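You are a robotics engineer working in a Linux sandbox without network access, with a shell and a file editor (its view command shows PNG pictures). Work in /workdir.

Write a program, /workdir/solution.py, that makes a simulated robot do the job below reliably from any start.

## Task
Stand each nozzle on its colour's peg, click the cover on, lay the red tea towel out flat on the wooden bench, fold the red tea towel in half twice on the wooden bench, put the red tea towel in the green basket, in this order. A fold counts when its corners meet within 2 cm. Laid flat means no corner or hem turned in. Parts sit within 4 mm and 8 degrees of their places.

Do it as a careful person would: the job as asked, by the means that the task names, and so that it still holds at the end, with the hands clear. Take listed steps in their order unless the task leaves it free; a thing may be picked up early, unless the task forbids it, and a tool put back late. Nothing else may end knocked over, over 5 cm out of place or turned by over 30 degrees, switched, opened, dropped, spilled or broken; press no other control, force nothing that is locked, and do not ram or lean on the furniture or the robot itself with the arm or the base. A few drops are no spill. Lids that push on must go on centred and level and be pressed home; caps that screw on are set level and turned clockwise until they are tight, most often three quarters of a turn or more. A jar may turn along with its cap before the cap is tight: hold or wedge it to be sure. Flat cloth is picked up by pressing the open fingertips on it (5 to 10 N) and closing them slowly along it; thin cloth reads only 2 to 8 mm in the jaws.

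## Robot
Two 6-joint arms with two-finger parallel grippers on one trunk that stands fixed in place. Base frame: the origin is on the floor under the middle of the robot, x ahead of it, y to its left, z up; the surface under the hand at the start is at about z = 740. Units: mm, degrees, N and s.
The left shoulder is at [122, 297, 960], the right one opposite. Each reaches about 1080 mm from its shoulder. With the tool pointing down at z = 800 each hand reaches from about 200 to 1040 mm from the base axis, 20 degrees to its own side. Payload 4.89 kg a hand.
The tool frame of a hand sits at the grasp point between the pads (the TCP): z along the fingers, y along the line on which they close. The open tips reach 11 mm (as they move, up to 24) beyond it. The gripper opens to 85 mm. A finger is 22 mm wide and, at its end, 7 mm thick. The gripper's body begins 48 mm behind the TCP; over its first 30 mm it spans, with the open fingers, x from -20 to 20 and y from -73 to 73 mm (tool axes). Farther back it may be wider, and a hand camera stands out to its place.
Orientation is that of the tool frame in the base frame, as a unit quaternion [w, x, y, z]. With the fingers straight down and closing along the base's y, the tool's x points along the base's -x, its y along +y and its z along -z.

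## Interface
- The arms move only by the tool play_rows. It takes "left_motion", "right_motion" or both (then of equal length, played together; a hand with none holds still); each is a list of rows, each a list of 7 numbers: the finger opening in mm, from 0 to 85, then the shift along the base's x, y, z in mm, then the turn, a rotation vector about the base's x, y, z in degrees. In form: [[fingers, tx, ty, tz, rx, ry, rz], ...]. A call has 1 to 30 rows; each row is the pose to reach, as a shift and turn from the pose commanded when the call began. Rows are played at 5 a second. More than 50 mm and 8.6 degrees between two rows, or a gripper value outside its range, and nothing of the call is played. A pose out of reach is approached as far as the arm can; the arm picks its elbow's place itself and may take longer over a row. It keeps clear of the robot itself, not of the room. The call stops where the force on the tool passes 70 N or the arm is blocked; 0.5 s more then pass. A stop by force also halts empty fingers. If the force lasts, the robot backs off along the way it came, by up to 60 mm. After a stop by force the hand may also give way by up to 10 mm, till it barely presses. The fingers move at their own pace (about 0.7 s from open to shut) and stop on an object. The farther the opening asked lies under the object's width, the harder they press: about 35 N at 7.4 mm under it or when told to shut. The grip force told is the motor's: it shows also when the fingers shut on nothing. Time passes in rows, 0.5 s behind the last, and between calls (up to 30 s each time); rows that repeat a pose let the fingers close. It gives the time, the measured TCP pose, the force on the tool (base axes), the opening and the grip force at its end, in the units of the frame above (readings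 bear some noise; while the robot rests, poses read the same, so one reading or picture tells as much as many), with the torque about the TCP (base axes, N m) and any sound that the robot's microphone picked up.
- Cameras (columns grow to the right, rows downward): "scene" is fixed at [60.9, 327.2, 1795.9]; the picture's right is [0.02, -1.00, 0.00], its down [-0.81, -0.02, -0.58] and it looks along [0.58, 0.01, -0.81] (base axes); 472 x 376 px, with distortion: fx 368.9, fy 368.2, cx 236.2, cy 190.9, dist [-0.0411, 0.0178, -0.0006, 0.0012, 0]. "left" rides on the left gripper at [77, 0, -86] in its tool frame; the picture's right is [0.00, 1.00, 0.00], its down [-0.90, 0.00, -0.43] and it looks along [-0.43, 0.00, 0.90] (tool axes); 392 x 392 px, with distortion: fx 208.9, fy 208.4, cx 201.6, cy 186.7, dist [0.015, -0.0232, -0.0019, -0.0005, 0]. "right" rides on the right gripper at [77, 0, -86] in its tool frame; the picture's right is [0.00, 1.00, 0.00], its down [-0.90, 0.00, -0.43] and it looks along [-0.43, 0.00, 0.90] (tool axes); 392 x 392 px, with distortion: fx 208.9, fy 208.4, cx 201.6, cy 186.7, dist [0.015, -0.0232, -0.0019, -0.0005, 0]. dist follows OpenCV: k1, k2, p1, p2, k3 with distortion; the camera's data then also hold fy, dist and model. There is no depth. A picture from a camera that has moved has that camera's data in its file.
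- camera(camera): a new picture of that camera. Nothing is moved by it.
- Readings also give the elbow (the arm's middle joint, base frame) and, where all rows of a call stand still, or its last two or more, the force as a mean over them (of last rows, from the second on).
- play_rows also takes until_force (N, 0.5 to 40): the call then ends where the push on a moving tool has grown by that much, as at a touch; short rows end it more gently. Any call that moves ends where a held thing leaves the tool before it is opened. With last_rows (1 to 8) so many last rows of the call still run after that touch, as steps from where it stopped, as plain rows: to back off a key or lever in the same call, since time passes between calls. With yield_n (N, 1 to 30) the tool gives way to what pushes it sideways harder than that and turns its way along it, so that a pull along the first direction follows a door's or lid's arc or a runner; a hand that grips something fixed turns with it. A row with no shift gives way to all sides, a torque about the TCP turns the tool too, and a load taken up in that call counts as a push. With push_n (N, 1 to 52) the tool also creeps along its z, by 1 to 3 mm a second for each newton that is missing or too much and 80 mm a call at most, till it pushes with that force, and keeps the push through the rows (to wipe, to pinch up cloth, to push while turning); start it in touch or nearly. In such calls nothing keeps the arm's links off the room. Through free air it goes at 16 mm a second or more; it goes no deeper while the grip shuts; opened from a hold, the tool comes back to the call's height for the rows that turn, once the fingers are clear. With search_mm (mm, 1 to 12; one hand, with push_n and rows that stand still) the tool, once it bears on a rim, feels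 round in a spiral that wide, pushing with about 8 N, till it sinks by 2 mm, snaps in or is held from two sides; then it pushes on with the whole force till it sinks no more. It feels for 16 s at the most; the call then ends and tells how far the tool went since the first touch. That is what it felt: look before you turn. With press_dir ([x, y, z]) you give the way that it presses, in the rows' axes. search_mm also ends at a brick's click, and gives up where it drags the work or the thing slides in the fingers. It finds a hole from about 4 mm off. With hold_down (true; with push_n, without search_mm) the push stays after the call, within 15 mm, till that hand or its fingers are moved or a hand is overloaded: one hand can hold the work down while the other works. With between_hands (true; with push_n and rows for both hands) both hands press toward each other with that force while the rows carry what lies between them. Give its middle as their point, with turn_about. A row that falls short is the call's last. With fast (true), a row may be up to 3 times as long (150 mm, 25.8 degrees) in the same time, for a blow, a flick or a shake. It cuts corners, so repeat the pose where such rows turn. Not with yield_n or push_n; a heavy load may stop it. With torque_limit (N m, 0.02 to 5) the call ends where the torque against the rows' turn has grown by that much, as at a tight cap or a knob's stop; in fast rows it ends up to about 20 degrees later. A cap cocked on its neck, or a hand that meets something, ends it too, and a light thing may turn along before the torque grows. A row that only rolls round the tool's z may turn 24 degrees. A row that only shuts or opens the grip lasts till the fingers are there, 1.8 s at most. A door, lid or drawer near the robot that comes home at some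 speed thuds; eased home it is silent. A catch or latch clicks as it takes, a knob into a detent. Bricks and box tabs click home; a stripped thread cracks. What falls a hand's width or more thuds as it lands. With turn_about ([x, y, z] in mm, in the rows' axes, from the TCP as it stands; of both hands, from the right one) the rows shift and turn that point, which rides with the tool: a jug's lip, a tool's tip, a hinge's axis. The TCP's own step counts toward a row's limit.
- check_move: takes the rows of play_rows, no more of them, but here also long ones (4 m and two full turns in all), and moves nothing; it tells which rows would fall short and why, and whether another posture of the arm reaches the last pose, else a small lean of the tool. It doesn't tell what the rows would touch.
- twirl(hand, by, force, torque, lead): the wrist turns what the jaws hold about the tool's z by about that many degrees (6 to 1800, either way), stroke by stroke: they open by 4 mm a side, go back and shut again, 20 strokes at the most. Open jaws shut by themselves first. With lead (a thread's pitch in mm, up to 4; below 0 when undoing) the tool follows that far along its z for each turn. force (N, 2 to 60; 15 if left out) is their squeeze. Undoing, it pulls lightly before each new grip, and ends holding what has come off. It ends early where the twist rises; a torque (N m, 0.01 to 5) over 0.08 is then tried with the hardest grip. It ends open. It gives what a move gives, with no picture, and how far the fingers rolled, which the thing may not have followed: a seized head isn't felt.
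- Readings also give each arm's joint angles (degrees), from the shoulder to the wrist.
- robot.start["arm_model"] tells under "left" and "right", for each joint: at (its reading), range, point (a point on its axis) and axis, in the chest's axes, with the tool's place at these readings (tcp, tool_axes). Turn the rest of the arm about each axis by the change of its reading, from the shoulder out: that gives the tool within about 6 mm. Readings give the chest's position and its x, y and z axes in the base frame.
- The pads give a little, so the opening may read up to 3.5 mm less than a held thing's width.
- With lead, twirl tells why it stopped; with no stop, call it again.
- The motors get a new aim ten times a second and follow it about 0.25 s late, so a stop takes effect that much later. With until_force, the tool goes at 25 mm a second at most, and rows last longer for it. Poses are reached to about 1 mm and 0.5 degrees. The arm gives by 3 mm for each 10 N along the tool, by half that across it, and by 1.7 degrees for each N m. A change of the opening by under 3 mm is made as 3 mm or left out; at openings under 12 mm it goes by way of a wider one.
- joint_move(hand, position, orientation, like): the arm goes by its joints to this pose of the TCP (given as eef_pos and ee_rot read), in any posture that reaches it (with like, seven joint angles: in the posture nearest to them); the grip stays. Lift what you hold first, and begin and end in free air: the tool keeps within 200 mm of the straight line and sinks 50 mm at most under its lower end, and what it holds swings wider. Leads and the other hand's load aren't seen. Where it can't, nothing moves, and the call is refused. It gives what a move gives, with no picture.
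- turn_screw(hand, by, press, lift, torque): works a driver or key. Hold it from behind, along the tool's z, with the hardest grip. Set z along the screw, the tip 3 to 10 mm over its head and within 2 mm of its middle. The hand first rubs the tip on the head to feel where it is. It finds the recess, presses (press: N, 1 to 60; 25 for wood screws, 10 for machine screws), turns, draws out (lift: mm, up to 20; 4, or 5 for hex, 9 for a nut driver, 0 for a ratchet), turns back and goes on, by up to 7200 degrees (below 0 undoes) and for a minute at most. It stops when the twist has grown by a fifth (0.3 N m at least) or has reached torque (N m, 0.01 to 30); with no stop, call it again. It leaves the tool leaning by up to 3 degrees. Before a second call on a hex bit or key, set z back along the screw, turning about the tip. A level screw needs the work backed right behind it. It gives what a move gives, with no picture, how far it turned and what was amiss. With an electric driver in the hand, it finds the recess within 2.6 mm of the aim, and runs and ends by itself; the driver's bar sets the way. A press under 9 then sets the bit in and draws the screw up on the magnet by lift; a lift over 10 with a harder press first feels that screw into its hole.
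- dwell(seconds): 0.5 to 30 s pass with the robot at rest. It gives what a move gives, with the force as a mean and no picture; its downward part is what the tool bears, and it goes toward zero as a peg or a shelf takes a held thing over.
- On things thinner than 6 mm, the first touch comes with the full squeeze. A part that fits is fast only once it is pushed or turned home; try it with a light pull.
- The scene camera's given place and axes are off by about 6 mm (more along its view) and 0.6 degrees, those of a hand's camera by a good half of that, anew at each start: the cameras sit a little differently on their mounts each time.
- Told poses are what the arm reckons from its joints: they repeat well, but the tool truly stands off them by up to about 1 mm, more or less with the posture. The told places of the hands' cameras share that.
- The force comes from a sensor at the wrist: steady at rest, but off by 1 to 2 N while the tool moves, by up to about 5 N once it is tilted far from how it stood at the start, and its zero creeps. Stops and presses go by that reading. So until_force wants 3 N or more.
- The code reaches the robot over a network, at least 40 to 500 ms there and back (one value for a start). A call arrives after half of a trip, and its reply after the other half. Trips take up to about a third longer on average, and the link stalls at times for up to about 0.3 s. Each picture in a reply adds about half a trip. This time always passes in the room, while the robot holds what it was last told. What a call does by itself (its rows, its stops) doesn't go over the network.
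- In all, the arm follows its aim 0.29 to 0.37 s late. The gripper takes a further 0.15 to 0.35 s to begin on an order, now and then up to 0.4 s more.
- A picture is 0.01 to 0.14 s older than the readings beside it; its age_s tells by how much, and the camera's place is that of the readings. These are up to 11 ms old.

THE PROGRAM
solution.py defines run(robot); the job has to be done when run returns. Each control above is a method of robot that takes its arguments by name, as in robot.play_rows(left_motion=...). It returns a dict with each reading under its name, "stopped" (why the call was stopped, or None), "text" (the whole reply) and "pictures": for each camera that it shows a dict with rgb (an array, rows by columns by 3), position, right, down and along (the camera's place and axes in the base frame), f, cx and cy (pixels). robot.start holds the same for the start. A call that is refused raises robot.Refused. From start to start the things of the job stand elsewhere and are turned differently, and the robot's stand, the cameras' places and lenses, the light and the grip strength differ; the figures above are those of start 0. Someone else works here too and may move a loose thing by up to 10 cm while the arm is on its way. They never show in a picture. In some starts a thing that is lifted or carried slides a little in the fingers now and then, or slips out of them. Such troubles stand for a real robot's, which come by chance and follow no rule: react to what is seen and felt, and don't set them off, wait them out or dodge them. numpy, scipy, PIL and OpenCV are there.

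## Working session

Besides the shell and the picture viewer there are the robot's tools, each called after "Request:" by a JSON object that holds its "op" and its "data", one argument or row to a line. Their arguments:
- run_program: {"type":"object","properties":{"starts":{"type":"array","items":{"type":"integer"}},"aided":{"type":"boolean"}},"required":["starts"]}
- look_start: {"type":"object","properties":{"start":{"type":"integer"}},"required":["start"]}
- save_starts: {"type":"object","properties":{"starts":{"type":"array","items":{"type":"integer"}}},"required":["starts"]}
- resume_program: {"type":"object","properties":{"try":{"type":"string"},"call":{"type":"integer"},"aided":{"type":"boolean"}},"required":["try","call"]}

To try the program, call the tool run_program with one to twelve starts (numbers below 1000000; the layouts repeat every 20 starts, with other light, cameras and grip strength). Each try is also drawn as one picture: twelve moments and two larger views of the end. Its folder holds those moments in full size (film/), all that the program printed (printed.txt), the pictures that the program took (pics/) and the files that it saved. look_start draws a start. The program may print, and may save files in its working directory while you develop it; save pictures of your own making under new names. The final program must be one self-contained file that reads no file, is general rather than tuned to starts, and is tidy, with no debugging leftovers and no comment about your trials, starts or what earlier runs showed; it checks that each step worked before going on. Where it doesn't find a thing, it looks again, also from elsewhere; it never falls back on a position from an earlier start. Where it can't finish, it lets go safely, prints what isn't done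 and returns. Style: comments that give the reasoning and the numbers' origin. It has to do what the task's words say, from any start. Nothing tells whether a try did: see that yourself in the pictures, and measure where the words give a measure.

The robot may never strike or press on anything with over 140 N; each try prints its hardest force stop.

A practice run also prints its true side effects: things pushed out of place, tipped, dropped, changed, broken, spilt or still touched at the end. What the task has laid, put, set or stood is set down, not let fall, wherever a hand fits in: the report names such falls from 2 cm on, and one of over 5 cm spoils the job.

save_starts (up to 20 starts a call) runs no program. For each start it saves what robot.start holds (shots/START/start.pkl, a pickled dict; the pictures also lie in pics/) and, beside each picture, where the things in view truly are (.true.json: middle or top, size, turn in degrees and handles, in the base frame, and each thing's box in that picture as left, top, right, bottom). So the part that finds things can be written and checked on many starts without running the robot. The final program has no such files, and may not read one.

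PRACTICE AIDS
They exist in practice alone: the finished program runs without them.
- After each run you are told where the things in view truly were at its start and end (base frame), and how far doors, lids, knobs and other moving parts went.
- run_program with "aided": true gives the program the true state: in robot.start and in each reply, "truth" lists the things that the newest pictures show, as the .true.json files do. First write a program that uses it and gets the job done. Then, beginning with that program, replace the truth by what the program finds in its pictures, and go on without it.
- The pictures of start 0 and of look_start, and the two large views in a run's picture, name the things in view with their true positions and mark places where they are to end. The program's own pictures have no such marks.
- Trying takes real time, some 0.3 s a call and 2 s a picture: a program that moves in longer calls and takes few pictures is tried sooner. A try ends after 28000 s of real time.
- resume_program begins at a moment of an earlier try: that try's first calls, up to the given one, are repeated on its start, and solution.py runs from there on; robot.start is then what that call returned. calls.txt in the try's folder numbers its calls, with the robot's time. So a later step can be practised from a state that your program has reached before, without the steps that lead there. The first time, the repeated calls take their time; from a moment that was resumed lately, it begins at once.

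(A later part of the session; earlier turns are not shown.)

```bash
cd /workdir && cat src/p2_see.py && cat tmp/c.py && cat dev/lib.py && cat dev/mk.sh dev/mkf.sh dev/hook.py
```

```text
# ------------------------------------------------------------------------------------ seeing bench and towel

# Sizes measured in pictures: the flat towel, and the rim of the basket with its height.
WIDTH, LENGTH = 291.0, 432.0
BASKET_SIZE, BASKET_HEIGHT = np.array([222.0, 292.0]), 38.0
CLOTH = BENCH + 2.0


def disc(radius):
    return cv2.getStructuringElement(cv2.MORPH_ELLIPSE, (2 * radius + 1, 2 * radius + 1))


def opened(mask, radius):
    return cv2.morphologyEx(mask.astype(np.uint8), cv2.MORPH_OPEN, disc(radius)) > 0


def closed(mask, radius):
    return cv2.morphologyEx(mask.astype(np.uint8), cv2.MORPH_CLOSE, disc(radius)) > 0


def largest_patch(mask):
    labels, count = ndimage.label(mask)
    return ndimage.binary_fill_holes(labels == 1 + np.argmax(np.bincount(labels.ravel())[1:])) if count else mask


class Zone:
    """Axes on the bench.  The first runs along the front edge, away from the robot; the second leads inward."""

    FIRST, SHAPE = np.array([-330, -120]), (900, 720)      # the part that plans show, at 1 mm a pixel

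    def __init__(self, origin, inward):
        self.origin, self.inward, self.along = np.asarray(origin, float), inward, inward + 90
        self.axes = direction(np.array([self.along, self.inward]))
        self.grid = self.to_base(self.FIRST + np.moveaxis(np.indices(self.SHAPE), 0, -1))

    def to_base(self, local):
        return self.origin + np.asarray(local, float) @ self.axes

    def to_local(self, xy):
        return (np.asarray(xy, float)[..., :2] - self.origin) @ self.axes.T

    def points(self, mask):
        return np.argwhere(mask) + self.FIRST.astype(float)


class Plan:
    """A view redrawn from above and sorted by colour ratios, which shade does not change.

    log(red / green) is 0.8 on the towel's checks, 0.1 on wood and under -0.4 on the basket, and the pink stripes
    lie 0.15 over the wood.  log(green / blue) is alike all over the towel, and 0.15 higher on wood.
    """

    def __init__(self, view, zone, z=CLOTH):
        self.view, self.zone = view, zone
        self.rgb = view.sample(view.rgb, at(zone.grid, z))
        light = np.log(cv2.GaussianBlur(self.rgb.astype(np.float32), (0, 0), 1.3) + 6)
        red, yellow = light[..., 0] - light[..., 1], light[..., 1] - light[..., 2]
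        self.seen = ndimage.binary_erosion(self.rgb.any(axis=2), iterations=4)
        checks = largest_patch(closed(opened((red > 0.5) & (np.abs(yellow) < 0.3), 1), 10))
        self.yellow = yellow - (np.median(yellow[checks]) if checks.any() else 0)
        self.wood = self.seen & (self.yellow > 0.09) & (np.abs(red) < 0.4)
        self.green = largest_patch(opened((red < -0.25) & (self.yellow > 0), 3))
        pink = (red > np.median(red[self.wood]) + 0.07) & (self.yellow < 0.09) if self.wood.any() else checks
        self.cloth = largest_patch(opened(closed(checks | opened(pink & ndimage.binary_dilation(checks, disc(13)), 2), 9), 2))


def box_round(points):
    """Centre, lengthwise direction (leading inward), length and width of the least rectangle round points."""
    centre, (first, second), angle = cv2.minAreaRect(np.asarray(points, np.float32))
    lengthwise = direction(angle if first > second else angle + 90)
    return np.array(centre), lengthwise * (1 if lengthwise[1] > 0 else -1), max(first, second), min(first, second)


class Towel:
    """The towel's outline in the zone's axes."""

    def __init__(self, plan):
        self.plan, self.zone = plan, plan.zone
        self.share = plan.cloth.sum() / (WIDTH * LENGTH)
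        if self.share < 0.08:
            raise Failed("the towel was not found")
        self.depth = cv2.distanceTransform(plan.cloth.astype(np.uint8), cv2.DIST_L2, 5)
        self.outline = self.zone.points(plan.cloth & (self.depth < 1.5))
        self.centre, self.lengthwise, self.length, self.width = box_round(self.outline)
        self.crosswise = -left_of(self.lengthwise)

    def inside(self, local):
        """How far points lie inside the outline."""
        return ndimage.map_coordinates(self.depth, np.moveaxis(np.asarray(local) - self.zone.FIRST, -1, 0), order=0)

    def tip(self, way):
        return self.outline[np.argmax(self.outline @ way)]


def front_edge(plan, around):
    """A point on the bench's edge near `around` and the heading into the bench, both in the base frame.

    The edge is the line with wood just inside it and none for 120 mm outside, over the greatest length.
    """
    cells = plan.zone.grid[::4, ::4]
    near = plan.seen[::4, ::4] & (distance(cells, around) < 330)
    cells, wood = cells[near] - around, plan.wood[::4, ::4][near]
    best = (0.0, 0.0, 0.0)
    for inward in np.arange(0, 360, 1.5):
        rows = ((cells @ direction(inward) + 332) / 4).astype(int)
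        share = np.cumsum(np.bincount(rows, wood, 167)), np.cumsum(np.bincount(rows, minlength=167))
        index = np.arange(30, 83)
        inner, outer = [(share[0][high] - share[0][low]) / np.maximum(share[1][high] - share[1][low], 200)
                        for low, high in [(index, index + 6), (index - 30, index)]]
        best = max(best, ((inner - outer).max(), 4.0 * index[np.argmax(inner - outer)] - 328, inward))
    score, offset, inward = best
    if score < 0.45:
        raise Failed("the bench's edge was not found")
    # Refine it on the steepest rise of the wood's yellow, station by station.
    across, along = direction(inward), direction(inward + 90)
    stations, steps = np.arange(-220.0, 221, 5), np.arange(-12.0, 12.1, 0.5)
    places = around + (offset + steps)[None, :, None] * across + stations[:, None, None] * along
    pixels = np.moveaxis(plan.zone.to_local(places) - plan.zone.FIRST, -1, 0)
    profiles = ndimage.gaussian_filter(ndimage.map_coordinates(plan.yellow, pixels, order=1), (1, 3), order=(0, 1))
    found, strength = steps[profiles.argmax(axis=1)], profiles.max(axis=1)
    good = strength > 0.6 * np.percentile(strength, 70)
    shift, slope = least_squares(lambda line: line[0] + line[1] * stations[good] - found[good], [0, 0], loss="cauchy").x
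    trace("edge", score, good.sum(), shift, slope)
    return around + (offset + shift) * across, inward + np.degrees(np.arctan(-slope))


def tray_side(plan, before):
    """How far along the edge the tray reaches: the last sharp rise of the wood's yellow before this place."""
    first = plan.zone.FIRST
    band = np.s_[:int(before - first[0]), 60 - first[1]:330 - first[1]]
    usable = plan.seen[band] & ~ndimage.binary_dilation(plan.cloth, iterations=6)[band]
    share = (plan.wood[band] & usable).sum(axis=1) / np.maximum(usable.sum(axis=1), 1)
    taken = np.flatnonzero((share < 0.5) & (usable.sum(axis=1) > 40))
    return first[0] + (taken[-1] if len(taken) else 0)


class Basket:
    """The basket's rim in the zone's axes, from a view that looks at it along the front edge."""

    def __init__(self, view, zone):
        green = Plan(view, zone, BENCH + BASKET_HEIGHT).green
        if green.sum() < 0.7 * BASKET_SIZE.prod():
            raise Failed("the basket was not found")
        centre, self.lengthwise, length, width = box_round(zone.points(green))
        self.crosswise = -left_of(self.lengthwise)
        self.size = width, length
        # The outside of the near wall widens the green patch, so the far side is the one to go by.
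        self.centre = centre + self.crosswise * (width - BASKET_SIZE[0]) / 2
        # Its corners are rounded to 25 mm.
        self.near = self.centre[0] - 25 - (BASKET_SIZE / 2 - 25) @ np.abs([self.crosswise[0], self.lengthwise[0]])
exec(open('/workdir/dev/lib.py').read())
import time
ims=[]
def zz(d): return Zone(d['zone'][0]+d['zone'][2]*d['zone'][1][1],-45.)
for s in (3,4,6,7,8,9,10,12,14,15,17,18):
    v,d=loadv(f'/workdir/runs/014_start{s}/v00.pkl'); z=zz(d); t0=time.time(); p=Plan(v,z); t=Towel(p); t1=time.time()
    e,h=front_edge(p,z.to_base(t.centre)); t2=time.time(); bk=d['truth']['towel basket'] if 'towel basket' in d['truth'] else None
    o=[s,'edge',z.to_local(e),round(h,2),'tray',tray_side(p,t.centre[0])-38]
    try:
        b=Basket(v,z); o+=['basket',np.array(b.size),b.centre-z.to_local(bk['top']),round(wrap(heading(b.lengthwise@z.axes)-bk['yaw']-90,180),1)]
    except Exception as ex: o+=[repr(ex)]
    print(*o,'%.2f %.2f'%(t1-t0,t2-t1))
for f in ['014_start6/v14','014_start14/v05','014_start17/v11','025_start6/v01','014_start18/v12','023_start6/v01','025_start6/v03','014_start15/v12','014_start12/v09','014_start10/v12']:
    v,d=loadv(f'/workdir/runs/{f}.pkl'); z=zz(d); p=Plan(v,z); t=Towel(p); w=d['truth']['red tea towel']; c=z.to_local(w['own_corners'])
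    print(f,'%.3f'%t.share,w['lies_open'],'%.0f %.0f'%(t.length,t.width),[int(distance(t.outline,q).min()*(-1 if t.inside(q)>0 else 1)) for q in c])
    o=p.rgb[:,:,::-1].copy(); o[p.cloth&(t.depth<2)]=(0,255,0); ims.append(cv2.resize(o[130:560,60:640],None,fx=.65,fy=.65,interpolation=cv2.INTER_AREA))
tile(ims,5)
import pickle,glob,sys,os
_src=''.join(open('/workdir/src/'+f).read() for f in sorted(os.listdir('/workdir/src')) if f.endswith('.py'))
exec(_src)
np.set_printoptions(precision=2, suppress=True, linewidth=200)
def trace(*a): pass
def loadv(f):
    d=pickle.load(open(f,'rb')); return View(d['picture'],d['mount']),d
def tile(ims,n,name='/workdir/tmp/a.png'):
    h,w=ims[0].shape[:2]; M=np.zeros((h*((len(ims)+n-1)//n),w*n,3),np.uint8)
    for k,i in enumerate(ims): M[k//n*h:k//n*h+h,k%n*w:k%n*w+w]=i if i.ndim==3 else i[...,None]
    cv2.imwrite(name,M)
mk () 
{ 
    cat src/p0_head.py src/p1_case.py src/p2_cloth.py dev/hook.py dev/$1.py > solution.py;
    python3 -m py_compile solution.py
}
mkf() { cat src/p0_head.py src/p1_case.py src/p2_cloth.py dev/hook.py dev/f0.py dev/$1.py > solution.py; }


np.set_printoptions(precision=1, suppress=True, linewidth=200)
_ARM = []
def trace(*a):
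    def f(x):
        return ('%.2f' % x) if isinstance(x, float) else x
    print('[%.0f]' % (_ARM[0].reply['clock'] if _ARM else 0), *map(f, a), file=open('trace.txt', 'a'))
def start_no():
    import os; return int(os.getcwd().split('start')[-1])
_N = [0]; _T = {}
_look = Arm.look
def _look2(self):
    rep = self.robot.camera(camera=self.hand)
    _T.clear(); _T.update({t['name']: t for t in rep.get('truth') or []})
    return View(rep['pictures'][self.hand], self.mount)
Arm.look = _look2
def true_zone(robot, a0=-38, b0=-160):
    T = {t['name']: t for t in robot.start['truth']}
    if 'wooden bench' not in T:
        T = {t['name']: t for t in robot.camera(camera='scene')['truth']}
    A, B = direction(45.), direction(-45.)
    return Zone(np.array(T['wooden bench']['top'][:2]) + a0 * A + b0 * B, A, B, -395 - b0)
def true_corners(zone):
    t = _T.get('red tea towel')
    return None if t is None else zone.to_local(t['own_corners'])
def show(t, tag='', marks=()):
    import pickle
    z = t.zone; o = t.plan[:, :, ::-1].copy()
    px = lambda q: (int(q[1] - z.first[1]), int(q[0] - z.first[0]))
    cv2.polylines(o, [(t.outline - z.first)[:, ::-1].astype(np.int32)], True, (0, 255, 0), 1)
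    c = true_corners(z); txt = '%s %.2f' % (tag, t.share)
    if c is not None:
        for i, q in enumerate(c):
            cv2.circle(o, px(q), 4, (255, 0, 0), -1); cv2.putText(o, str(i), px(q + [-6, 4]), 0, 0.9, (255, 0, 0), 2)
        w = _T['red tea towel']; txt += ' T%.2f z%d' % (w['lies_open'], w['top_z'] - 740)
        trace('TOWEL', tag, c.round().astype(int).tolist(), [int(q[2] - 740) for q in w['own_corners']], w['lies_open'], w['top_z'] - 740, t.share)
    for q in marks: cv2.drawMarker(o, px(q), (0, 255, 255), cv2.MARKER_CROSS, 14, 2)
    cv2.putText(o, txt, (8, 590), 0, 1.1, (0, 255, 255), 2)
    cv2.imwrite('v%02d.jpg' % _N[0], o)
    pickle.dump(dict(picture=t.view.picture, mount=_ARM[0].mount, zone=(z.centre, z.axes, z.edge), truth=dict(_T), tag=tag), open('v%02d.pkl' % _N[0], 'wb'))
    _N[0] += 1
def see(arm, zone, tag='', marks=()):
    t = look_at_towel(arm, zone); show(t, tag, marks); return t
SIGNS = np.array([(1, 1), (-1, 1), (-1, -1), (1, -1)], float)
```

```bash
cd /workdir && cat dev/f0.py && cat old/p2_v1.py
```

```text
def scene_shot(arm, zone, tag):
    rep = arm.robot.camera(camera='scene'); p = rep['pictures']['scene']; T = {t['name']: t for t in rep.get('truth', [])}
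    if tag in ('over', 'down'): trace(tag, T.get('towel basket', {}).get('top'), T.get('red tea towel', {}).get('own_corners'))
    v = View(p, np.zeros(6)); u, w = v.pixels(at(zone.to_base([170 if tag in ('over', 'down') else 0, 0]), 780)).astype(int)
    o = cv2.resize(p['rgb'][max(w - 75, 0):w + 75, max(u - 85, 0):u + 85, ::-1], (680, 600), interpolation=cv2.INTER_CUBIC)
    cv2.putText(o, tag, (28, 590), 0, 1.1, (0, 255, 255), 2)
    cv2.imwrite('v%02d.jpg' % _N[0], o); _N[0] += 1

def pinch_axes(arm, xy, axes, gap=PINCH_GAP, force=7):
    start = tool_at(xy, 8, axes) + (tip_reach(0) - tip_reach(gap)) * axes[:, 2]
    arm.travel(start, axes, CLEAR + 20, gap)
    gaps = [gap] * 4 + list(np.arange(gap - 7, 4, -7)) + [0] * 3
    arm.play([(opening, arm.commanded, axes) for opening in gaps], push_n=force, press_dir=[0, 0, -1])

def swing(arm, zone, spot, goal, a0, a1, H, end=8, shot=None, shape=(0, .15, .35, .55, .75, .9, 1), prof=(.15, .6, 1, 1, .7, .3, 0)):
    rv = Rotation.from_matrix(a1 @ a0.T).as_rotvec()
    pts = []
    for s, h in zip(shape, prof):
        ax = Rotation.from_rotvec(rv * min(1, s / 0.8)).as_matrix() @ a0
        pts.append((tool_at(zone.to_base(spot + (goal - spot) * s), end + (H - end) * h, ax), ax))
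    st = arm.move(*pts, step=20, rest=1)
    trace('swing', st, arm.gap, arm.position - pts[-1][0])
    if shot: scene_shot(arm, zone, shot)

def release(arm, gap=PINCH_GAP, back=0):
    here, axes = arm.commanded, arm.axes
    arm.play([(gap, here, axes)] * 4 + [(gap, here - axes[:, 2] * back * k + rise * UP, axes) for k, rise in ((.5, 4), (1, 15), (1, 40), (1, 80))])

def corner_move(arm, zone, spot, goal, close, yawturn=0, pitch=0, pitch_dir=None, H=80, gap=PINCH_GAP, end=8, lean=0, force=7, rgap=PINCH_GAP, back=0, tag=''):
    """close: local direction the fingers close along"""
    xy = zone.to_base(spot)
    yaw = arm.easy_yaw(xy, heading(close @ zone.axes) + 90)
    a0 = downward(yaw, lean)
    pinch_axes(arm, xy, a0, gap, force)
    back_dir = (unit(spot - goal) if pitch_dir is None else unit(pitch_dir)) @ zone.axes
    a1 = turned(at(left_of(back_dir), 0), -pitch) @ downward(yaw + yawturn)
    swing(arm, zone, spot, goal, a0, a1, H, end, 'held')
    g = arm.gap
    release(arm, rgap, back)
    return see(arm, zone, '%s g%.1f' % (tag, g), [spot, goal])
def begin(robot):
    arm = Arm(robot, "left"); _ARM.append(arm); zone = true_zone(robot)
    return arm, zone

def side(zone, pitch, roll):
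    """pitch 0: level, pointing into the bench, 90: down. roll 0: camera on the near side, -180: on the far side"""
    return turned(at(zone.axes[0], 0), pitch - 90) @ downward(heading(zone.axes[0])) @ turned(UP, roll)

def tips(zone, local, height, axes, back=0):
    return at(zone.to_base(local), BENCH + height) - (24 + back) * axes[:, 2], axes

def slide(arm, zone, spot, shift, turn=0, force=4, gap=85, yaw=None):
    xy = zone.to_base(spot); yaw = heading(zone.axes[1]) if yaw is None else yaw
    a0 = downward(yaw)
    arm.travel(at(xy, BENCH + 6 + tip_reach(gap)), a0, CLEAR + 20, gap)
    n = max(2, int(np.linalg.norm(shift) / 10)); p = arm.commanded
    arm.play([(gap, p, a0)] * 4 + [(gap, p + at(np.asarray(shift) @ zone.axes, 0) * s, downward(yaw + turn * s)) for s in np.arange(1, n + 1) / n] , push_n=force, press_dir=[0, 0, -1])
    arm.move((arm.commanded + 60 * UP, None), rest=0)

def to_front(arm, zone, a, roll, tilt=15, gap=60):
    e = zone.edge
    arm.move(tips(zone, (a, e - 60), 200, side(zone, 90, 0)), tips(zone, (a, e - 60), 140, side(zone, 55, roll / 2)),
             tips(zone, (a, e - 70), 60, side(zone, tilt, roll)), gap=gap, rest=0)

def from_front(arm, zone, a, roll, tilt=15):
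    e = zone.edge
    return arm.move(tips(zone, (a, e - 70), 60, side(zone, tilt, roll)), tips(zone, (a, e - 60), 140, side(zone, 55, roll / 2)), tips(zone, (a, e - 60), 200, side(zone, 90, 0)), rest=0)

def edge_grasp(arm, zone, a, roll, tilt=15, gap=60):
    to_front(arm, zone, a, roll, tilt, gap)
    ax = side(zone, tilt, roll); e = zone.edge
    st = arm.move(tips(zone, (a, e - 70), -3, ax), tips(zone, (a, e - 5), -1, ax), step=20)
    arm.play([(g, arm.commanded, ax) for g in (45, 30, 20, 10, 0, 0, 0)])
    trace('edge grasp', st, arm.gap, arm.force, arm.reply['left_joint angles'])

def page_turn(arm, zone, a0, a1, db=0, tilt=15, k=0.8, end=14, shot=True, turn=180):
    edge_grasp(arm, zone, a0, -turn, tilt)
    e = zone.edge; r = (a0 - a1) / 2; pts = []
    for th in np.radians(np.arange(15, 181, 15)):
        s = th / np.pi
        pts.append(tips(zone, ((a0 + a1) / 2 + r * np.cos(th), e - 5 + db * s), k * r * np.sin(th) + end * s, side(zone, tilt, -turn * (1 - s))))
    st = arm.move(*pts, step=25)
    trace('turned', st, arm.gap, arm.force, arm.reply['left_joint angles'])
    if shot: scene_shot(arm, zone, 'held')
    ax = arm.axes; arm.grip(16)
    arm.move(tips(zone, (a1, e - 70), end, ax), step=15, rest=0)
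    from_front(arm, zone, a1, 0, tilt)

def arc_fold(arm, zone, a0, goal, H, tilt=15, endpitch=100, end=8, shots=(), push=35, rgap=30, pitch_at=0.45):
    edge_grasp(arm, zone, a0, 0, tilt)
    p0 = np.array([a0, zone.edge - 5.]); goal = np.asarray(goal, float); pts = []
    for k, th in enumerate(np.radians(np.arange(15, 181, 15))):
        s = (1 - np.cos(th)) / 2
        pts.append(tips(zone, p0 + (goal - p0) * s, H * np.sin(th) + end * s, side(zone, tilt + (endpitch - tilt) * min(1, th / np.pi / pitch_at), 0)))
        if k in shots or k == 11:
            st = arm.move(*pts, step=25); pts = []
            trace('arc', st, arm.gap, arm.force, arm.reply['left_joint angles'])
            scene_shot(arm, zone, 'held')
    ax = arm.axes; arm.grip(rgap)
    arm.move(tips(zone, goal + [0, push], end + 4, ax), tips(zone, goal + [0, push], 100, ax), step=15, rest=0)

def hang_and_lay(arm, zone, a0, a1, tilt=15, top=445, pitch=80, far=170, shots=True):
    edge_grasp(arm, zone, a0, 0, tilt); e = zone.edge
    P = lambda a, b, h, p: tips(zone, (a, b), h, side(zone, p, 0))
    st = arm.move(P(a0, e + 5, 30, tilt + 15), P(a0, e + 50, 100, 70), P(a1, e + 200, 280, pitch), P(a1, e + 280, top + 20, pitch), step=25, rest=3)
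    trace('hang', st, arm.gap, arm.reply['left_joint angles'])
    if shots: scene_shot(arm, zone, 'hang')
    st = arm.move(P(a1, far + 30, top, pitch), step=20, rest=4)
    trace('hang2', st, arm.gap, arm.position, arm.reply['left_joint angles'])
    if shots: scene_shot(arm, zone, 'hang')
    st = arm.move(P(a1, far - 20, 390, pitch), P(a1, e + 60, 90, 60), P(a1, e + 10, 25, 25), P(a1, e - 5, 3, tilt), step=20)
    trace('laid', st, arm.gap)
    ax = arm.axes; arm.grip(24)
    arm.move(tips(zone, (a1, e - 70), 3, ax), step=15, rest=0)
    from_front(arm, zone, a1, 0, tilt)

def hang_and_drag(arm, zone, a0, a1, tilt=15, top=455, low=40, out=50, shots=True, endb=None, run_h=30):
    edge_grasp(arm, zone, a0, 0, tilt); e = zone.edge
    P = lambda a, b, h, p: tips(zone, (a, b), h, side(zone, p, 0))
    st = arm.move(P(a0, e + 5, 30, tilt + 20), P(a0, e + 30, 100, 90), P(a1, e + 60, 280, 90), P(a1, e + 40, top, 90), P(a1, e - out, top, 90), step=25, rest=3)
    trace('hang', st, arm.gap, arm.reply['left_joint angles'])
    if shots: scene_shot(arm, zone, 'hang')
    endb = e - 22 + 430 - 20 if endb is None else endb
    st = arm.move(P(a1, e - out, low, 90), P(a1, e + 20, low, 90), P(a1, e + 100, run_h, 90), P(a1, endb - 30, run_h, 95), P(a1, endb, 6, 100), step=20)
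    trace('laid', st, arm.gap)
    ax = arm.axes; arm.grip(24)
    arm.move(tips(zone, (a1, endb + 35), 10, ax), tips(zone, (a1, endb + 35), 100, ax), step=15, rest=0)

def slide2(arm, zone, spot, goal, yaw, turn=0, force=4, gap=85):
    xy = zone.to_base(spot); a0 = downward(yaw); shift = np.asarray(goal, float) - spot
    arm.travel(at(xy, BENCH + 12 + tip_reach(gap)), a0, CLEAR + 20, gap)
    arm.play([(gap, arm.commanded - 8 * UP, a0)] * 4, push_n=force, press_dir=[0, 0, -1])
    n = min(26, max(2, int(np.linalg.norm(shift) / 10), int(np.ceil(abs(turn) / 7)))); p = arm.commanded
    st = arm.play([(gap, p, a0)] * 2 + [(gap, p + at(shift @ zone.axes, 0) * s, downward(yaw + turn * s)) for s in np.arange(1, n + 1) / n] , push_n=force, press_dir=[0, 0, -1])
    trace('slide', st, arm.force, arm.position[2] - tip_reach(gap) - BENCH)
    arm.move((arm.commanded + 60 * UP, None), rest=0)

def rect(t):
    (cx, cy), (w, h), ang = cv2.minAreaRect(t.outline.astype(np.float32))
    u = direction(ang if w > h else ang + 90); u = u * np.sign(u[1])
    return np.array([cx, cy]), u, max(w, h), min(w, h)

def skewed(L, pitch, skew):
    """jaws in the plane of cloth that runs along the heading L; camera on the near side"""
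    return turned(at(left_of(direction(L)), 0), pitch) @ turned(UP, skew) @ turned(at(direction(L + 90), 0), -90) @ downward(L + 90)

def to_basket(arm, zone, a, skew=35, hang=200, pitch=30):
    bk = _T['towel basket']; p = np.array(bk['top'][:2]); L = left_of(direction(bk['yaw'])); L *= np.sign(L @ zone.axes[1]); h = heading(L)
    e = zone.edge; hb = heading(zone.axes[1]); ax = skewed(hb, 20, skew)
    to_front(arm, zone, a, 0, 30)
    st = arm.move(tips(zone, (a, e - 60), 0, ax), tips(zone, (a, e - 12), 4, ax), step=20)
    arm.play([(g, arm.commanded, ax) for g in (45, 30, 20, 10, 0, 0, 0)])
    trace('grasp', st, arm.gap, arm.force, arm.reply['left_joint angles'])
    T = lambda xy, z, ax: (at(xy, BENCH + z) - 24 * ax[:, 2], ax)
    up = skewed(hb, 50, skew); over = skewed(h, pitch, skew); end = skewed(h, 60, skew)
    st = arm.move(tips(zone, (a, e + 10), 50, up), tips(zone, (a, e + 130), 200, up), tips(zone, (a, e + 160), hang + 75, up), T(p + 90 * L, hang + 70, over), T(p + 105 * L, hang + 25, over), step=25, rest=5)
    trace('over', st, arm.gap, arm.position - T(p + 105 * L, hang + 25, over)[0], arm.reply['left_joint angles']); scene_shot(arm, zone, 'over')
    st = arm.move(T(p + 90 * L, hang - 5, over), T(p + 50 * L, hang - 35, over), T(p - 70 * L, 55, end), T(p - 88 * L, 22, end), step=15)
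    trace('down', st, arm.gap, arm.force, arm.reply['left_joint angles'])
    scene_shot(arm, zone, 'down'); arm.grip(24)
    arm.move((arm.commanded - 50 * end[:, 2], end), (arm.commanded - 50 * end[:, 2] + 120 * UP, end), step=15, rest=0)
    v = arm.look_down_on(p - 100 * zone.axes[0], BENCH + 200, heading(zone.axes[0]), gap=85, height=BENCH + 200)
    cv2.imwrite('v%02d.jpg' % _N[0], cv2.resize(v.rgb[:346, :, ::-1], (680, 600))); _N[0] += 1
    w = _T['red tea towel']; trace('BASKET', np.array(w['own_corners']) - [*p, 740], w['lies_open'], w['top_z'])


# ------------------------------------------------------------------------------------------------ cloth basics

TOWEL = np.array([290.0, 430.0])     # width and length, measured when it lay flat
CLOTH = BENCH + 2.0
PINCH_GAP = 32.0


def disc(radius):
    return cv2.getStructuringElement(cv2.MORPH_ELLIPSE, (2 * radius + 1, 2 * radius + 1))


def redness(rgb):
    """About 0.4 on the towel's red checks, 0.15 on its stripes, and under 0.05 on wood, steel and floor."""
    red, green, blue = np.moveaxis(rgb.astype(np.float32), -1, 0)
    return (red - green - 1.2 * np.maximum(green - blue, 0)) / (red + green + 20)


class Zone:
    """The free part of the bench.  Its axes run along the front edge, away from the robot, and into the bench."""

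    def __init__(self, centre, along, inward, edge):
        self.centre, self.axes, self.edge = centre, np.array([along, inward]), edge
        self.first = np.array([-300, -340])
        self.grid = self.to_base(self.first + np.moveaxis(np.mgrid[:600, :680], 0, -1))

    def to_base(self, local):
        return self.centre + np.asarray(local, float) @ self.axes

    def to_local(self, xy):
        return (np.asarray(xy, float)[..., :2] - self.centre) @ self.axes.T


class Towel:
    """The towel's outline in a plan of the zone, at 1 mm a pixel."""

    def __init__(self, view, zone):
        self.zone, self.view = zone, view
        self.plan = view.sample(view.rgb, at(zone.grid, CLOTH))
        self.red = redness(cv2.GaussianBlur(self.plan, (0, 0), 1.2))
        mask = cv2.morphologyEx((self.red > 0.13).astype(np.uint8), cv2.MORPH_OPEN, disc(1))
        mask = cv2.morphologyEx(mask, cv2.MORPH_CLOSE, disc(11))
        outlines, _ = cv2.findContours(mask, cv2.RETR_EXTERNAL, cv2.CHAIN_APPROX_NONE)
        outline = max(outlines, key=cv2.contourArea)
        self.mask = cv2.drawContours(np.zeros_like(mask), [outline], -1, 1, -1)
        self.outline = outline[:, 0, ::-1] + zone.first.astype(float)
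        self.depth = cv2.distanceTransform(self.mask, cv2.DIST_L2, 3)
        self.share = self.mask.sum() / TOWEL.prod()

    def inside(self, local):
        """How far points lie inside the outline."""
        return ndimage.map_coordinates(self.depth, np.moveaxis(np.asarray(local) - self.zone.first, -1, 0), order=0)

    def pinch_spot(self, way, gap=PINCH_GAP):
        """The point farthest along `way` where both fingertips, closing across it, land on cloth on the bench."""
        points = np.argwhere(self.mask[::2, ::2]) * 2.0 + self.zone.first
        tips = points[:, None] + np.outer([-1, 1], left_of(way)) * (gap / 2 + 3)
        good = (self.inside(tips).min(axis=1) > 4) & (tips[..., 1].min(axis=1) > self.zone.edge + 10)
        return points[good][np.argmax(points[good] @ way)]


def look_at_towel(arm, zone):
    """One picture of the whole zone: from 450 mm up the camera sees 130 mm behind it and 270 mm ahead."""
    view = arm.look_down_on(zone.to_base([-70, 0]), BENCH + 365, heading(zone.axes[0]), gap=85, height=CLEAR + 60)
    return Towel(view, zone)


def lean_needed(arm, xy):
    """The arm reaches 920 mm with the fingers down, and up to 1060 mm with them leaning outward."""
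    return float(np.interp(distance(xy, arm.axis), [875, 925, 970, 1010, 1040], [0, 12, 24, 35, 50]))


def carrying(arm, xy, yaw):
    """Orientation with this heading that reaches xy."""
    return turned(at(left_of(direction(arm.outward(xy))), 0), -lean_needed(arm, xy)) @ downward(yaw)


def tool_at(xy, height, axes):
    """TCP for which the lowest corner of the shut fingertips (22 by 14 mm) is this high over the bench at xy."""
    return at(xy, BENCH + height + 11 * abs(axes[2, 0]) + 7 * abs(axes[2, 1])) - tip_reach(0) * axes[:, 2]


def pinch(arm, xy, yaw, gap=PINCH_GAP, force=7):
    """Press the open fingertips on the cloth and shut them slowly.  Returns the heading used."""
    yaw, lean = arm.easy_yaw(xy, yaw), lean_needed(arm, xy)
    if lean:
        # Both tips touch only if the hand leans along its own heading, which must then be near the arm's.
        off = np.clip(yaw - arm.outward(xy), -35, 35)
        yaw, lean = arm.outward(xy) + off, lean / np.cos(np.radians(off))
    axes = downward(yaw, lean)
    start = tool_at(xy, 8, axes) + (tip_reach(0) - tip_reach(gap)) * axes[:, 2]
    arm.travel(start, axes, CLEAR + 20, gap)
    gaps = [gap] * 4 + list(np.arange(gap - 7, 4, -7)) + [0] * 3
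    arm.play([(opening, arm.commanded, axes) for opening in gaps], push_n=force, press_dir=[0, 0, -1])
    trace("pinch", arm.position, arm.force, arm.gap)
    return yaw


def let_go(arm, gap=PINCH_GAP):
    here, axes = arm.commanded, arm.axes
    arm.play([(gap, here, axes)] * 4 + [(gap, here + rise * UP, axes) for rise in (15, 40, 80)])


def carry(arm, route, yaw, step=25.0):
    """Take the shut fingertips through (xy, height) points."""
    poses = [(xy, height, carrying(arm, xy, yaw)) for xy, height in route]
    return arm.move(*[(tool_at(xy, height, axes), axes) for xy, height, axes in poses], step=step, rest=0)


def drag(arm, zone, spot, goal, way, lift=15, end=5):
    """Pinch the cloth at a spot of the zone and pull it low over the bench to the goal."""
    start, goal = zone.to_base(spot), zone.to_base(goal)
    yaw = pinch(arm, start, heading(way @ zone.axes))
    carry(arm, [(start, lift), (goal, lift), (goal, end)], yaw)
    held = arm.gap > 0.8
    trace("dragged", arm.gap)
    let_go(arm)
    return held
```

```bash
cd /workdir && cat dev/r1.py dev/r2.py dev/grid.py dev/kin.py tmp/reach.py; for f in dev/f6.py dev/f7.py dev/f8.py dev/f9.py dev/f10.py; do echo "# $f"; cat $f; done; ls runs; ls runs/014_start6
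```

```text
def run(robot):
    arm = Arm(robot, "left"); _ARM.append(arm)
    park(Arm(robot, "right"))
    case, cover = stand_nozzles(arm)
    click_cover(arm, case, cover)
def pull(arm, zone, t, i, extra=(0, 0), lift=15, end=5):
    way = unit(SIGNS[i])
    for _ in range(2):
        spot = t.pinch_spot(way); goal = SIGNS[i] * (TOWEL / 2 - 17) + extra
        held = drag(arm, zone, spot, goal, way, lift, end)
        t = see(arm, zone, 'p%d%s' % (i, '' if held else 'MISS'), [spot, goal])
        if held: break
    return t
def run(robot):
    arm = Arm(robot, "left"); _ARM.append(arm); zone = true_zone(robot); s = start_no()
    t = see(arm, zone)
    V = {3: 'a', 4: 'b', 6: 'c', 7: 'd', 8: 'e', 9: 'f', 10: 'g', 12: 'h', 14: 'i', 15: 'j', 17: 'k', 18: 'l'}[s]
    P = lambda *a, **k: pull(arm, zone, t, *a, **k)
    if V in 'abcdef':
        for i in (0, 2, 1): t = P(i)
    if V in 'ab':      # corner 3 over the edge, let go in the air
        t = P(3, (0, -110 if V == 'a' else -150))
    if V in 'cd':      # whole front hem over the edge
        t = P(3, (0, -90 if V == 'c' else -120)); t = P(2, (0, -90 if V == 'c' else -120))
    if V in 'ef':      # lift and lay inward
        t = P(3); way = unit(SIGNS[3]); inside, h = (45, 100) if V == 'e' else (60, 130)
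        tip = t.outline[np.argmax(t.outline @ way)]; spot = t.pinch_spot(way); spot = spot + way * ((tip - spot) @ way - inside)
        yaw = pinch(arm, zone.to_base(spot), heading(way @ zone.axes) + 90)
        carry(arm, [(zone.to_base(spot - way * k * h), z) for k, z in [(0, 15), (0.2, h), (0.5, h * .75), (1.1, 8)]], yaw, 20); let_go(arm)
        t = see(arm, zone, 'lift', [spot]); t = P(3)
    if V in 'gh':      # corner 3 first, over the edge
        t = P(3, (0, -110 if V == 'g' else -70))
        for i in ((1, 0, 2) if V == 'g' else (0, 1, 2)): t = P(i)
    if V in 'ij':      # both front corners first
        t = P(2, (0, -60)); t = P(3, (0, -100))
        for i in ((0, 1) if V == 'i' else (1, 0)): t = P(i, (0, -40))
    if V in 'kl':
        for i in ((1, 0, 2) if V == 'k' else (0, 1, 2)): t = P(i, (0, -30), lift=40)
        t = P(3, (0, -110), lift=40)
    for i in (1, 0, 2, 3, 1): t = P(i)
"usage: grid.py run scale sel [starts]  -> tmp/a.png; one row per start; sel is a python slice or list of view numbers"
import sys,glob,cv2,numpy as np,os
run,scale,sel=sys.argv[1],float(sys.argv[2]),sys.argv[3]
ds=sorted(glob.glob(f'/workdir/runs/{run}_start*'),key=lambda d:int(d.split('start')[-1]))
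if len(sys.argv)>4 and sys.argv[4]!='all': ds=[d for d in ds if d.split('start')[-1] in sys.argv[4].split(',')]
wrapn=int(sys.argv[5]) if len(sys.argv)>5 else 0
rows=[]
for d in ds:
    fs=sorted(glob.glob(d+'/v*.jpg')); fs=list(np.atleast_1d(eval('np.array(fs)['+sel+']'))) if fs else []
    ims=[]
    for f in fs:
        im=cv2.imread(f)[20:,20:-10]; cv2.putText(im,d.split('start')[-1]+'/'+os.path.basename(f)[1:3],(5,34),0,1.2,(255,255,0),3)
        ims.append(cv2.resize(im,None,fx=scale,fy=scale,interpolation=cv2.INTER_AREA))
    rows.append(ims)
if wrapn:
    al=[i for r in rows for i in r]; rows=[al[i:i+wrapn] for i in range(0,len(al),wrapn)]
h,w=[i for r in rows for i in r][0].shape[:2]; M=np.zeros((h*len(rows),w*max(map(len,rows)),3),np.uint8)
for y,r in enumerate(rows):
    for x,i in enumerate(r): M[y*h:y*h+h,x*w:x*w+w]=i
cv2.imwrite('/workdir/tmp/a.png',M); print(M.shape)
import pickle,numpy as np
from scipy.spatial.transform import Rotation as R
st=pickle.load(open('/workdir/shots/0/start.pkl','rb'))
M=st['arm_model']['left']
def fk(q,M=M,pts=False):
    T=np.eye(4); P=[]
    for i in range(len(M['axis'])):
        r=R.from_rotvec(np.array(M['axis'][i])*(q[i]-M['at'][i]),degrees=True).as_matrix(); p=np.array(M['point'][i],float)
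        P.append(T[:3,:3]@p+T[:3,3]+[0,0,960])
        S=np.eye(4); S[:3,:3]=r; S[:3,3]=p-r@p; T=T@S
    p=T[:3,:3]@np.array(M['tcp'])+T[:3,3]+[0,0,960]; A=T[:3,:3]@np.array(M['tool_axes']).T
    return (p,A,np.array(P)) if pts else (p,A)
if False:
    for k in M: print(k,np.round(M[k],2).tolist())
from scipy.optimize import least_squares
def ik(p,A,q0):
    idx=[0,1,3,4,5,6]
    def full(x):
        q=np.zeros(7); q[idx]=x; return q
    def res(x):
        pp,AA=fk(full(x)); return np.r_[pp-p,R.from_matrix(AA@A.T).as_rotvec(degrees=True)*5,(x-q0[idx])*0.003]
    r=least_squares(res,q0[idx]); return full(r.x),np.linalg.norm(r.fun[:6])
def margin(p,A):
    "mm of reach to spare for the left arm (analytic, elbow-up, joint 5 > 0)"
    w=p-241.9*A[:,2]-np.array([60,420,960.]); r=np.hypot(w[0],w[1]); h=np.arctan2(w[1],w[0])+np.arcsin(min(1,127/r))
    e=np.array([np.cos(h),np.sin(h),0]); n=np.array([-e[1],e[0],0])
    j5=np.cross(A[:,2],n); j5/=np.linalg.norm(j5); w1=w-100*j5
    return 832-np.hypot(w1@e,w1[2])
import pickle,json,glob,numpy as np
A=np.array([.7071,.7071]);B=np.array([.7071,-.7071])
def load(s):
    T={}
    for f in glob.glob(f'/workdir/shots/{s}/pics/*.true.json'):
        j=json.load(open(f)); j=j if isinstance(j,list) else j[[k for k in j if isinstance(j[k],list)][0]]
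        T.update({t['name']:t for t in j})
    return T
if __name__=='__main__':
  for s in range(20):
    T=load(s); c=np.array(T['wooden bench']['top'][:2]); bk=T.get('towel basket')
    if not bk: print(s,list(T)); continue
    p=np.array(bk['top'][:2]); y=np.radians(bk['yaw']); L=np.array([-np.sin(y),np.cos(y)]); L*=np.sign(L@B); base=np.array([60,420])
    rad=(p-base)/np.linalg.norm(p-base)
    print(s,'ab',int((p-c)@A),int((p-c)@B),'long axis from b toward a %.0f'%np.degrees(np.arctan2(L@A,L@B)),'from radial %.0f'%np.degrees(np.arccos(L@rad)),'r',[int(np.linalg.norm(p+k*L-base)) for k in(-90,0,100)])
  print(bk,T.get('green basket'))
# dev/f6.py
def hand(arm):
    return np.rot90(arm.look().rgb[90:392, 90:310, ::-1], 1).copy()
def run(robot):
    arm, zone = begin(robot); out = []
    t = see(arm, zone); c = true_corners(zone); e = zone.edge
    to_front(arm, zone, 10, 0); ax = side(zone, 15, 0)
    for k, (a, out_by, push) in enumerate([(10, 5, -10), (10, 4, -5), (10, 4, 0)]):
        st = arm.move(tips(zone, (a, e - 70), -3, ax), tips(zone, (a, e - out_by), 0, ax), step=20, gap=60); row = [hand(arm)]
        arm.play([(g, arm.commanded, ax) for g in (45, 30, 20, 10, 0, 0, 0)]); g0 = arm.gap; f = arm.force; row.append(hand(arm))
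        arm.grip(0); g1 = arm.gap
        arm.move(tips(zone, (a, e - out_by + 10), 30, ax)); row.append(hand(arm))
        trace(st, g0, g1, arm.gap, f, true_corners(zone))
        arm.move(tips(zone, (a, e - out_by - push), 5, ax), step=10); arm.grip(30); row.append(hand(arm))
        out.append(np.hstack(row))
    cv2.imwrite('close.png', np.vstack(out))
# dev/f7.py
def run(robot):
    arm, zone = begin(robot)
    t = see(arm, zone); c = true_corners(zone)
    # shut fingertips drag the flap
    slide(arm, zone, c[0] + [8, -22], [-45, 0], force=2, gap=0, yaw=heading(zone.axes[0]))
    t = see(arm, zone, 'slide', [c[0] + [8, -22]]); c = true_corners(zone)
    spot = c[0] + [10, -30]
    pinch_axes(arm, zone.to_base(spot), downward(heading(zone.axes[0]) - 20), 40, 6)
    a0 = arm.axes
    swing(arm, zone, spot, c[1] + [15, -15], a0, a0, 25, 5, 'held'); g = arm.gap
    release(arm, 40)
    t = see(arm, zone, 'pinch %.1f' % g, [spot])
# dev/f8.py
def run(robot):
    arm, zone = begin(robot)
    t = see(arm, zone); c = true_corners(zone)
    page_turn(arm, zone, c[3][0] - 20, c[2][0] + 20 - 30, k=0.85, shot=False)
    t = see(arm, zone, 'turned'); c = true_corners(zone)
    hang_and_drag(arm, zone, (c[2][0] + c[3][0]) / 2 + 70, -30)
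    t = see(arm, zone, 'laid'); c = true_corners(zone)
# dev/f9.py
def run(robot):
    arm, zone = begin(robot)
    t = see(arm, zone); c = true_corners(zone)
    front = (c[0] + c[1]) / 2; far = (c[2] + c[3]) / 2; u = unit(far - front); n = -left_of(u)
    mid = front + 72 * n
    slide(arm, zone, mid + 70 * u, [-10 - mid[0], zone.edge - 22 - mid[1]], turn=heading(u) - 90)
    t = see(arm, zone, 'slid'); c = true_corners(zone)
    front = (c[0] + c[1]) / 2; far = (c[2] + c[3]) / 2
    arc_fold(arm, zone, front[0] + 72, far + [72, -18], 170, shots=(), endpitch=100, pitch_at=0.4, rgap=24, end=10)
    t = see(arm, zone, 'fold2')
# dev/f10.py
def run(robot):
    arm, zone = begin(robot)
    t = see(arm, zone); m, u, L, W = rect(t)
    slide2(arm, zone, m, [0, zone.edge - 32 + L / 2], heading(-left_of(u) @ zone.axes), turn=heading(u) - 90)
    t = see(arm, zone, 'slid'); m, u, L, W = rect(t); trace(m, L, W)
    to_basket(arm, zone, m[0])
002_start0
003_start0
004_start15
005_start15
006_start15
006_start3
006_start9
007_start15
008_start15
009_start15
010_start15
011_start10
011_start12
011_start17
011_start3
011_start4
011_start7
012_start0
012_start11
012_start2
012_start5
013_start20
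013_start25
013_start31
014_start10
014_start12
014_start14
014_start15
014_start17
014_start18
014_start3
014_start4
014_start6
014_start7
014_start8
014_start9
015_start6
016_start6
017_start6
018_start6
019_start6
020_start6
021_start6
022_start6
023_start6
024_start6
025_start6
026_start6
027_start6
calls.txt
film
film.png
pics
printed.txt
solution.py
trace.txt
v00.jpg
v00.pkl
v01.jpg
v01.pkl
v02.jpg
v02.pkl
v03.jpg
v03.pkl
v04.jpg
v04.pkl
v05.jpg
v05.pkl
v06.jpg
v06.pkl
v07.jpg
v07.pkl
v08.jpg
v08.pkl
v09.jpg
v09.pkl
v10.jpg
v10.pkl
v11.jpg
v11.pkl
v12.jpg
v12.pkl
v13.jpg
v13.pkl
v14.jpg
v14.pkl
```

View /workdir/start0/pics/000_scene.png

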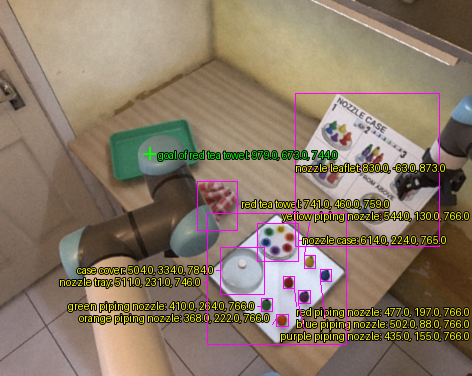

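```bash
cd /workdir && python3 dev/grid.py 014 0.25 ":13" 6,14,17,18,15,3 && cp tmp/a.png tmp/b.png; grep TOWEL runs/014_start14/trace.txt | cut -c1-150; echo; grep TOWEL runs/014_start17/trace.txt | cut -c1-150
```

```text
(870, 2106, 3)
[2] TOWEL  [[96, 28], [32, 69], [-28, -153], [136, -137]] [1, 1, 1, 1] 0.26 60.00 0.23
[18] TOWEL p2 [[94, 38], [23, 69], [-135, -250], [63, -235]] [1, 1, -46, 1] 0.44 55.00 0.39
[38] TOWEL p3 [[94, 40], [1, 62], [-96, -220], [113, -236]] [1, 1, -84, -102] 0.47 45.00 0.43
[56] TOWEL p0 [[126, 162], [30, 140], [-61, -260], [172, -248]] [1, 1, -2, -6] 0.70 31.00 0.69
[75] TOWEL p1 [[114, 181], [-128, 166], [-57, -240], [163, -235]] [1, 1, 1, 1] 0.88 27.00 0.88
[98] TOWEL p1 [[94, 222], [-155, 226], [-91, -189], [124, -197]] [1, 10, 1, 1] 0.89 27.00 0.89
[118] TOWEL p0 [[152, 205], [-103, 241], [-94, -186], [127, -188]] [1, 7, 1, 1] 0.85 28.00 0.85
[137] TOWEL p2 [[139, 185], [-142, 201], [-124, -228], [87, -236]] [10, 6, 2, 1] 0.87 20.00 0.87
[157] TOWEL p3MISS [[143, 181], [-142, 201], [-124, -228], [93, -243]] [1, 6, 2, 0] 0.90 20.00 0.89
[176] TOWEL p3 [[150, 178], [-140, 180], [-75, -243], [140, -220]] [1, 6, 1, 1] 0.93 19.00 0.93
[200] TOWEL p1MISS [[141, 193], [-144, 185], [-84, -232], [132, -224]] [1, 6, 1, 1] 0.93 19.00 0.93
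[224] TOWEL p1MISS [[136, 200], [-151, 188], [-88, -226], [129, -218]] [1, 6, 1, 1] 0.93 19.00 0.93

[2] TOWEL  [[96, 28], [32, 69], [-28, -153], [136, -137]] [1, 1, 1, 1] 0.26 60.00 0.23
[23] TOWEL p1 [[-15, 171], [-98, 212], [-32, -128], [107, -72]] [1, 1, 1, 1] 0.43 59.00 0.43
[43] TOWEL p0 [[142, 186], [-4, 238], [-46, -122], [113, -72]] [8, 2, 1, 1] 0.50 47.00 0.49
[62] TOWEL p2 [[111, 171], [-91, 150], [-166, -258], [70, -194]] [8, 1, 10, 1] 0.65 41.00 0.65
[78] TOWEL p3 [[169, 86], [-118, 86], [-102, -252], [117, -256]] [8, 1, -100, -98] 0.75 28.00 0.72
[96] TOWEL p1 [[165, 87], [-123, 94], [-137, -249], [143, -238]] [8, 1, -90, -100] 0.76 13.00 0.75
[115] TOWEL p0 [[145, 222], [-125, 140], [-48, -267], [231, -193]] [12, 1, 4, 1] 0.90 22.00 0.91
[133] TOWEL p2 [[160, 177], [-125, 149], [-143, -253], [145, -254]] [7, 1, 7, -3] 0.91 21.00 0.91
[152] TOWEL p3MISS [[169, 166], [-125, 149], [-134, -264], [152, -258]] [6, 1, -7, -8] 0.92 19.00 0.91
[170] TOWEL p3 [[174, 156], [-121, 154], [-125, -260], [162, -250]] [6, 1, -26, 0] 0.91 17.00 0.90
[193] TOWEL p1MISS [[165, 166], [-123, 158], [-130, -261], [158, -259]] [6, 3, -21, -11] 0.94 11.00 0.91
[216] TOWEL p1 [[133, 224], [-150, 221], [-154, -203], [129, -210]] [6, 2, 5, 1] 0.94 18.00 0.96
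```

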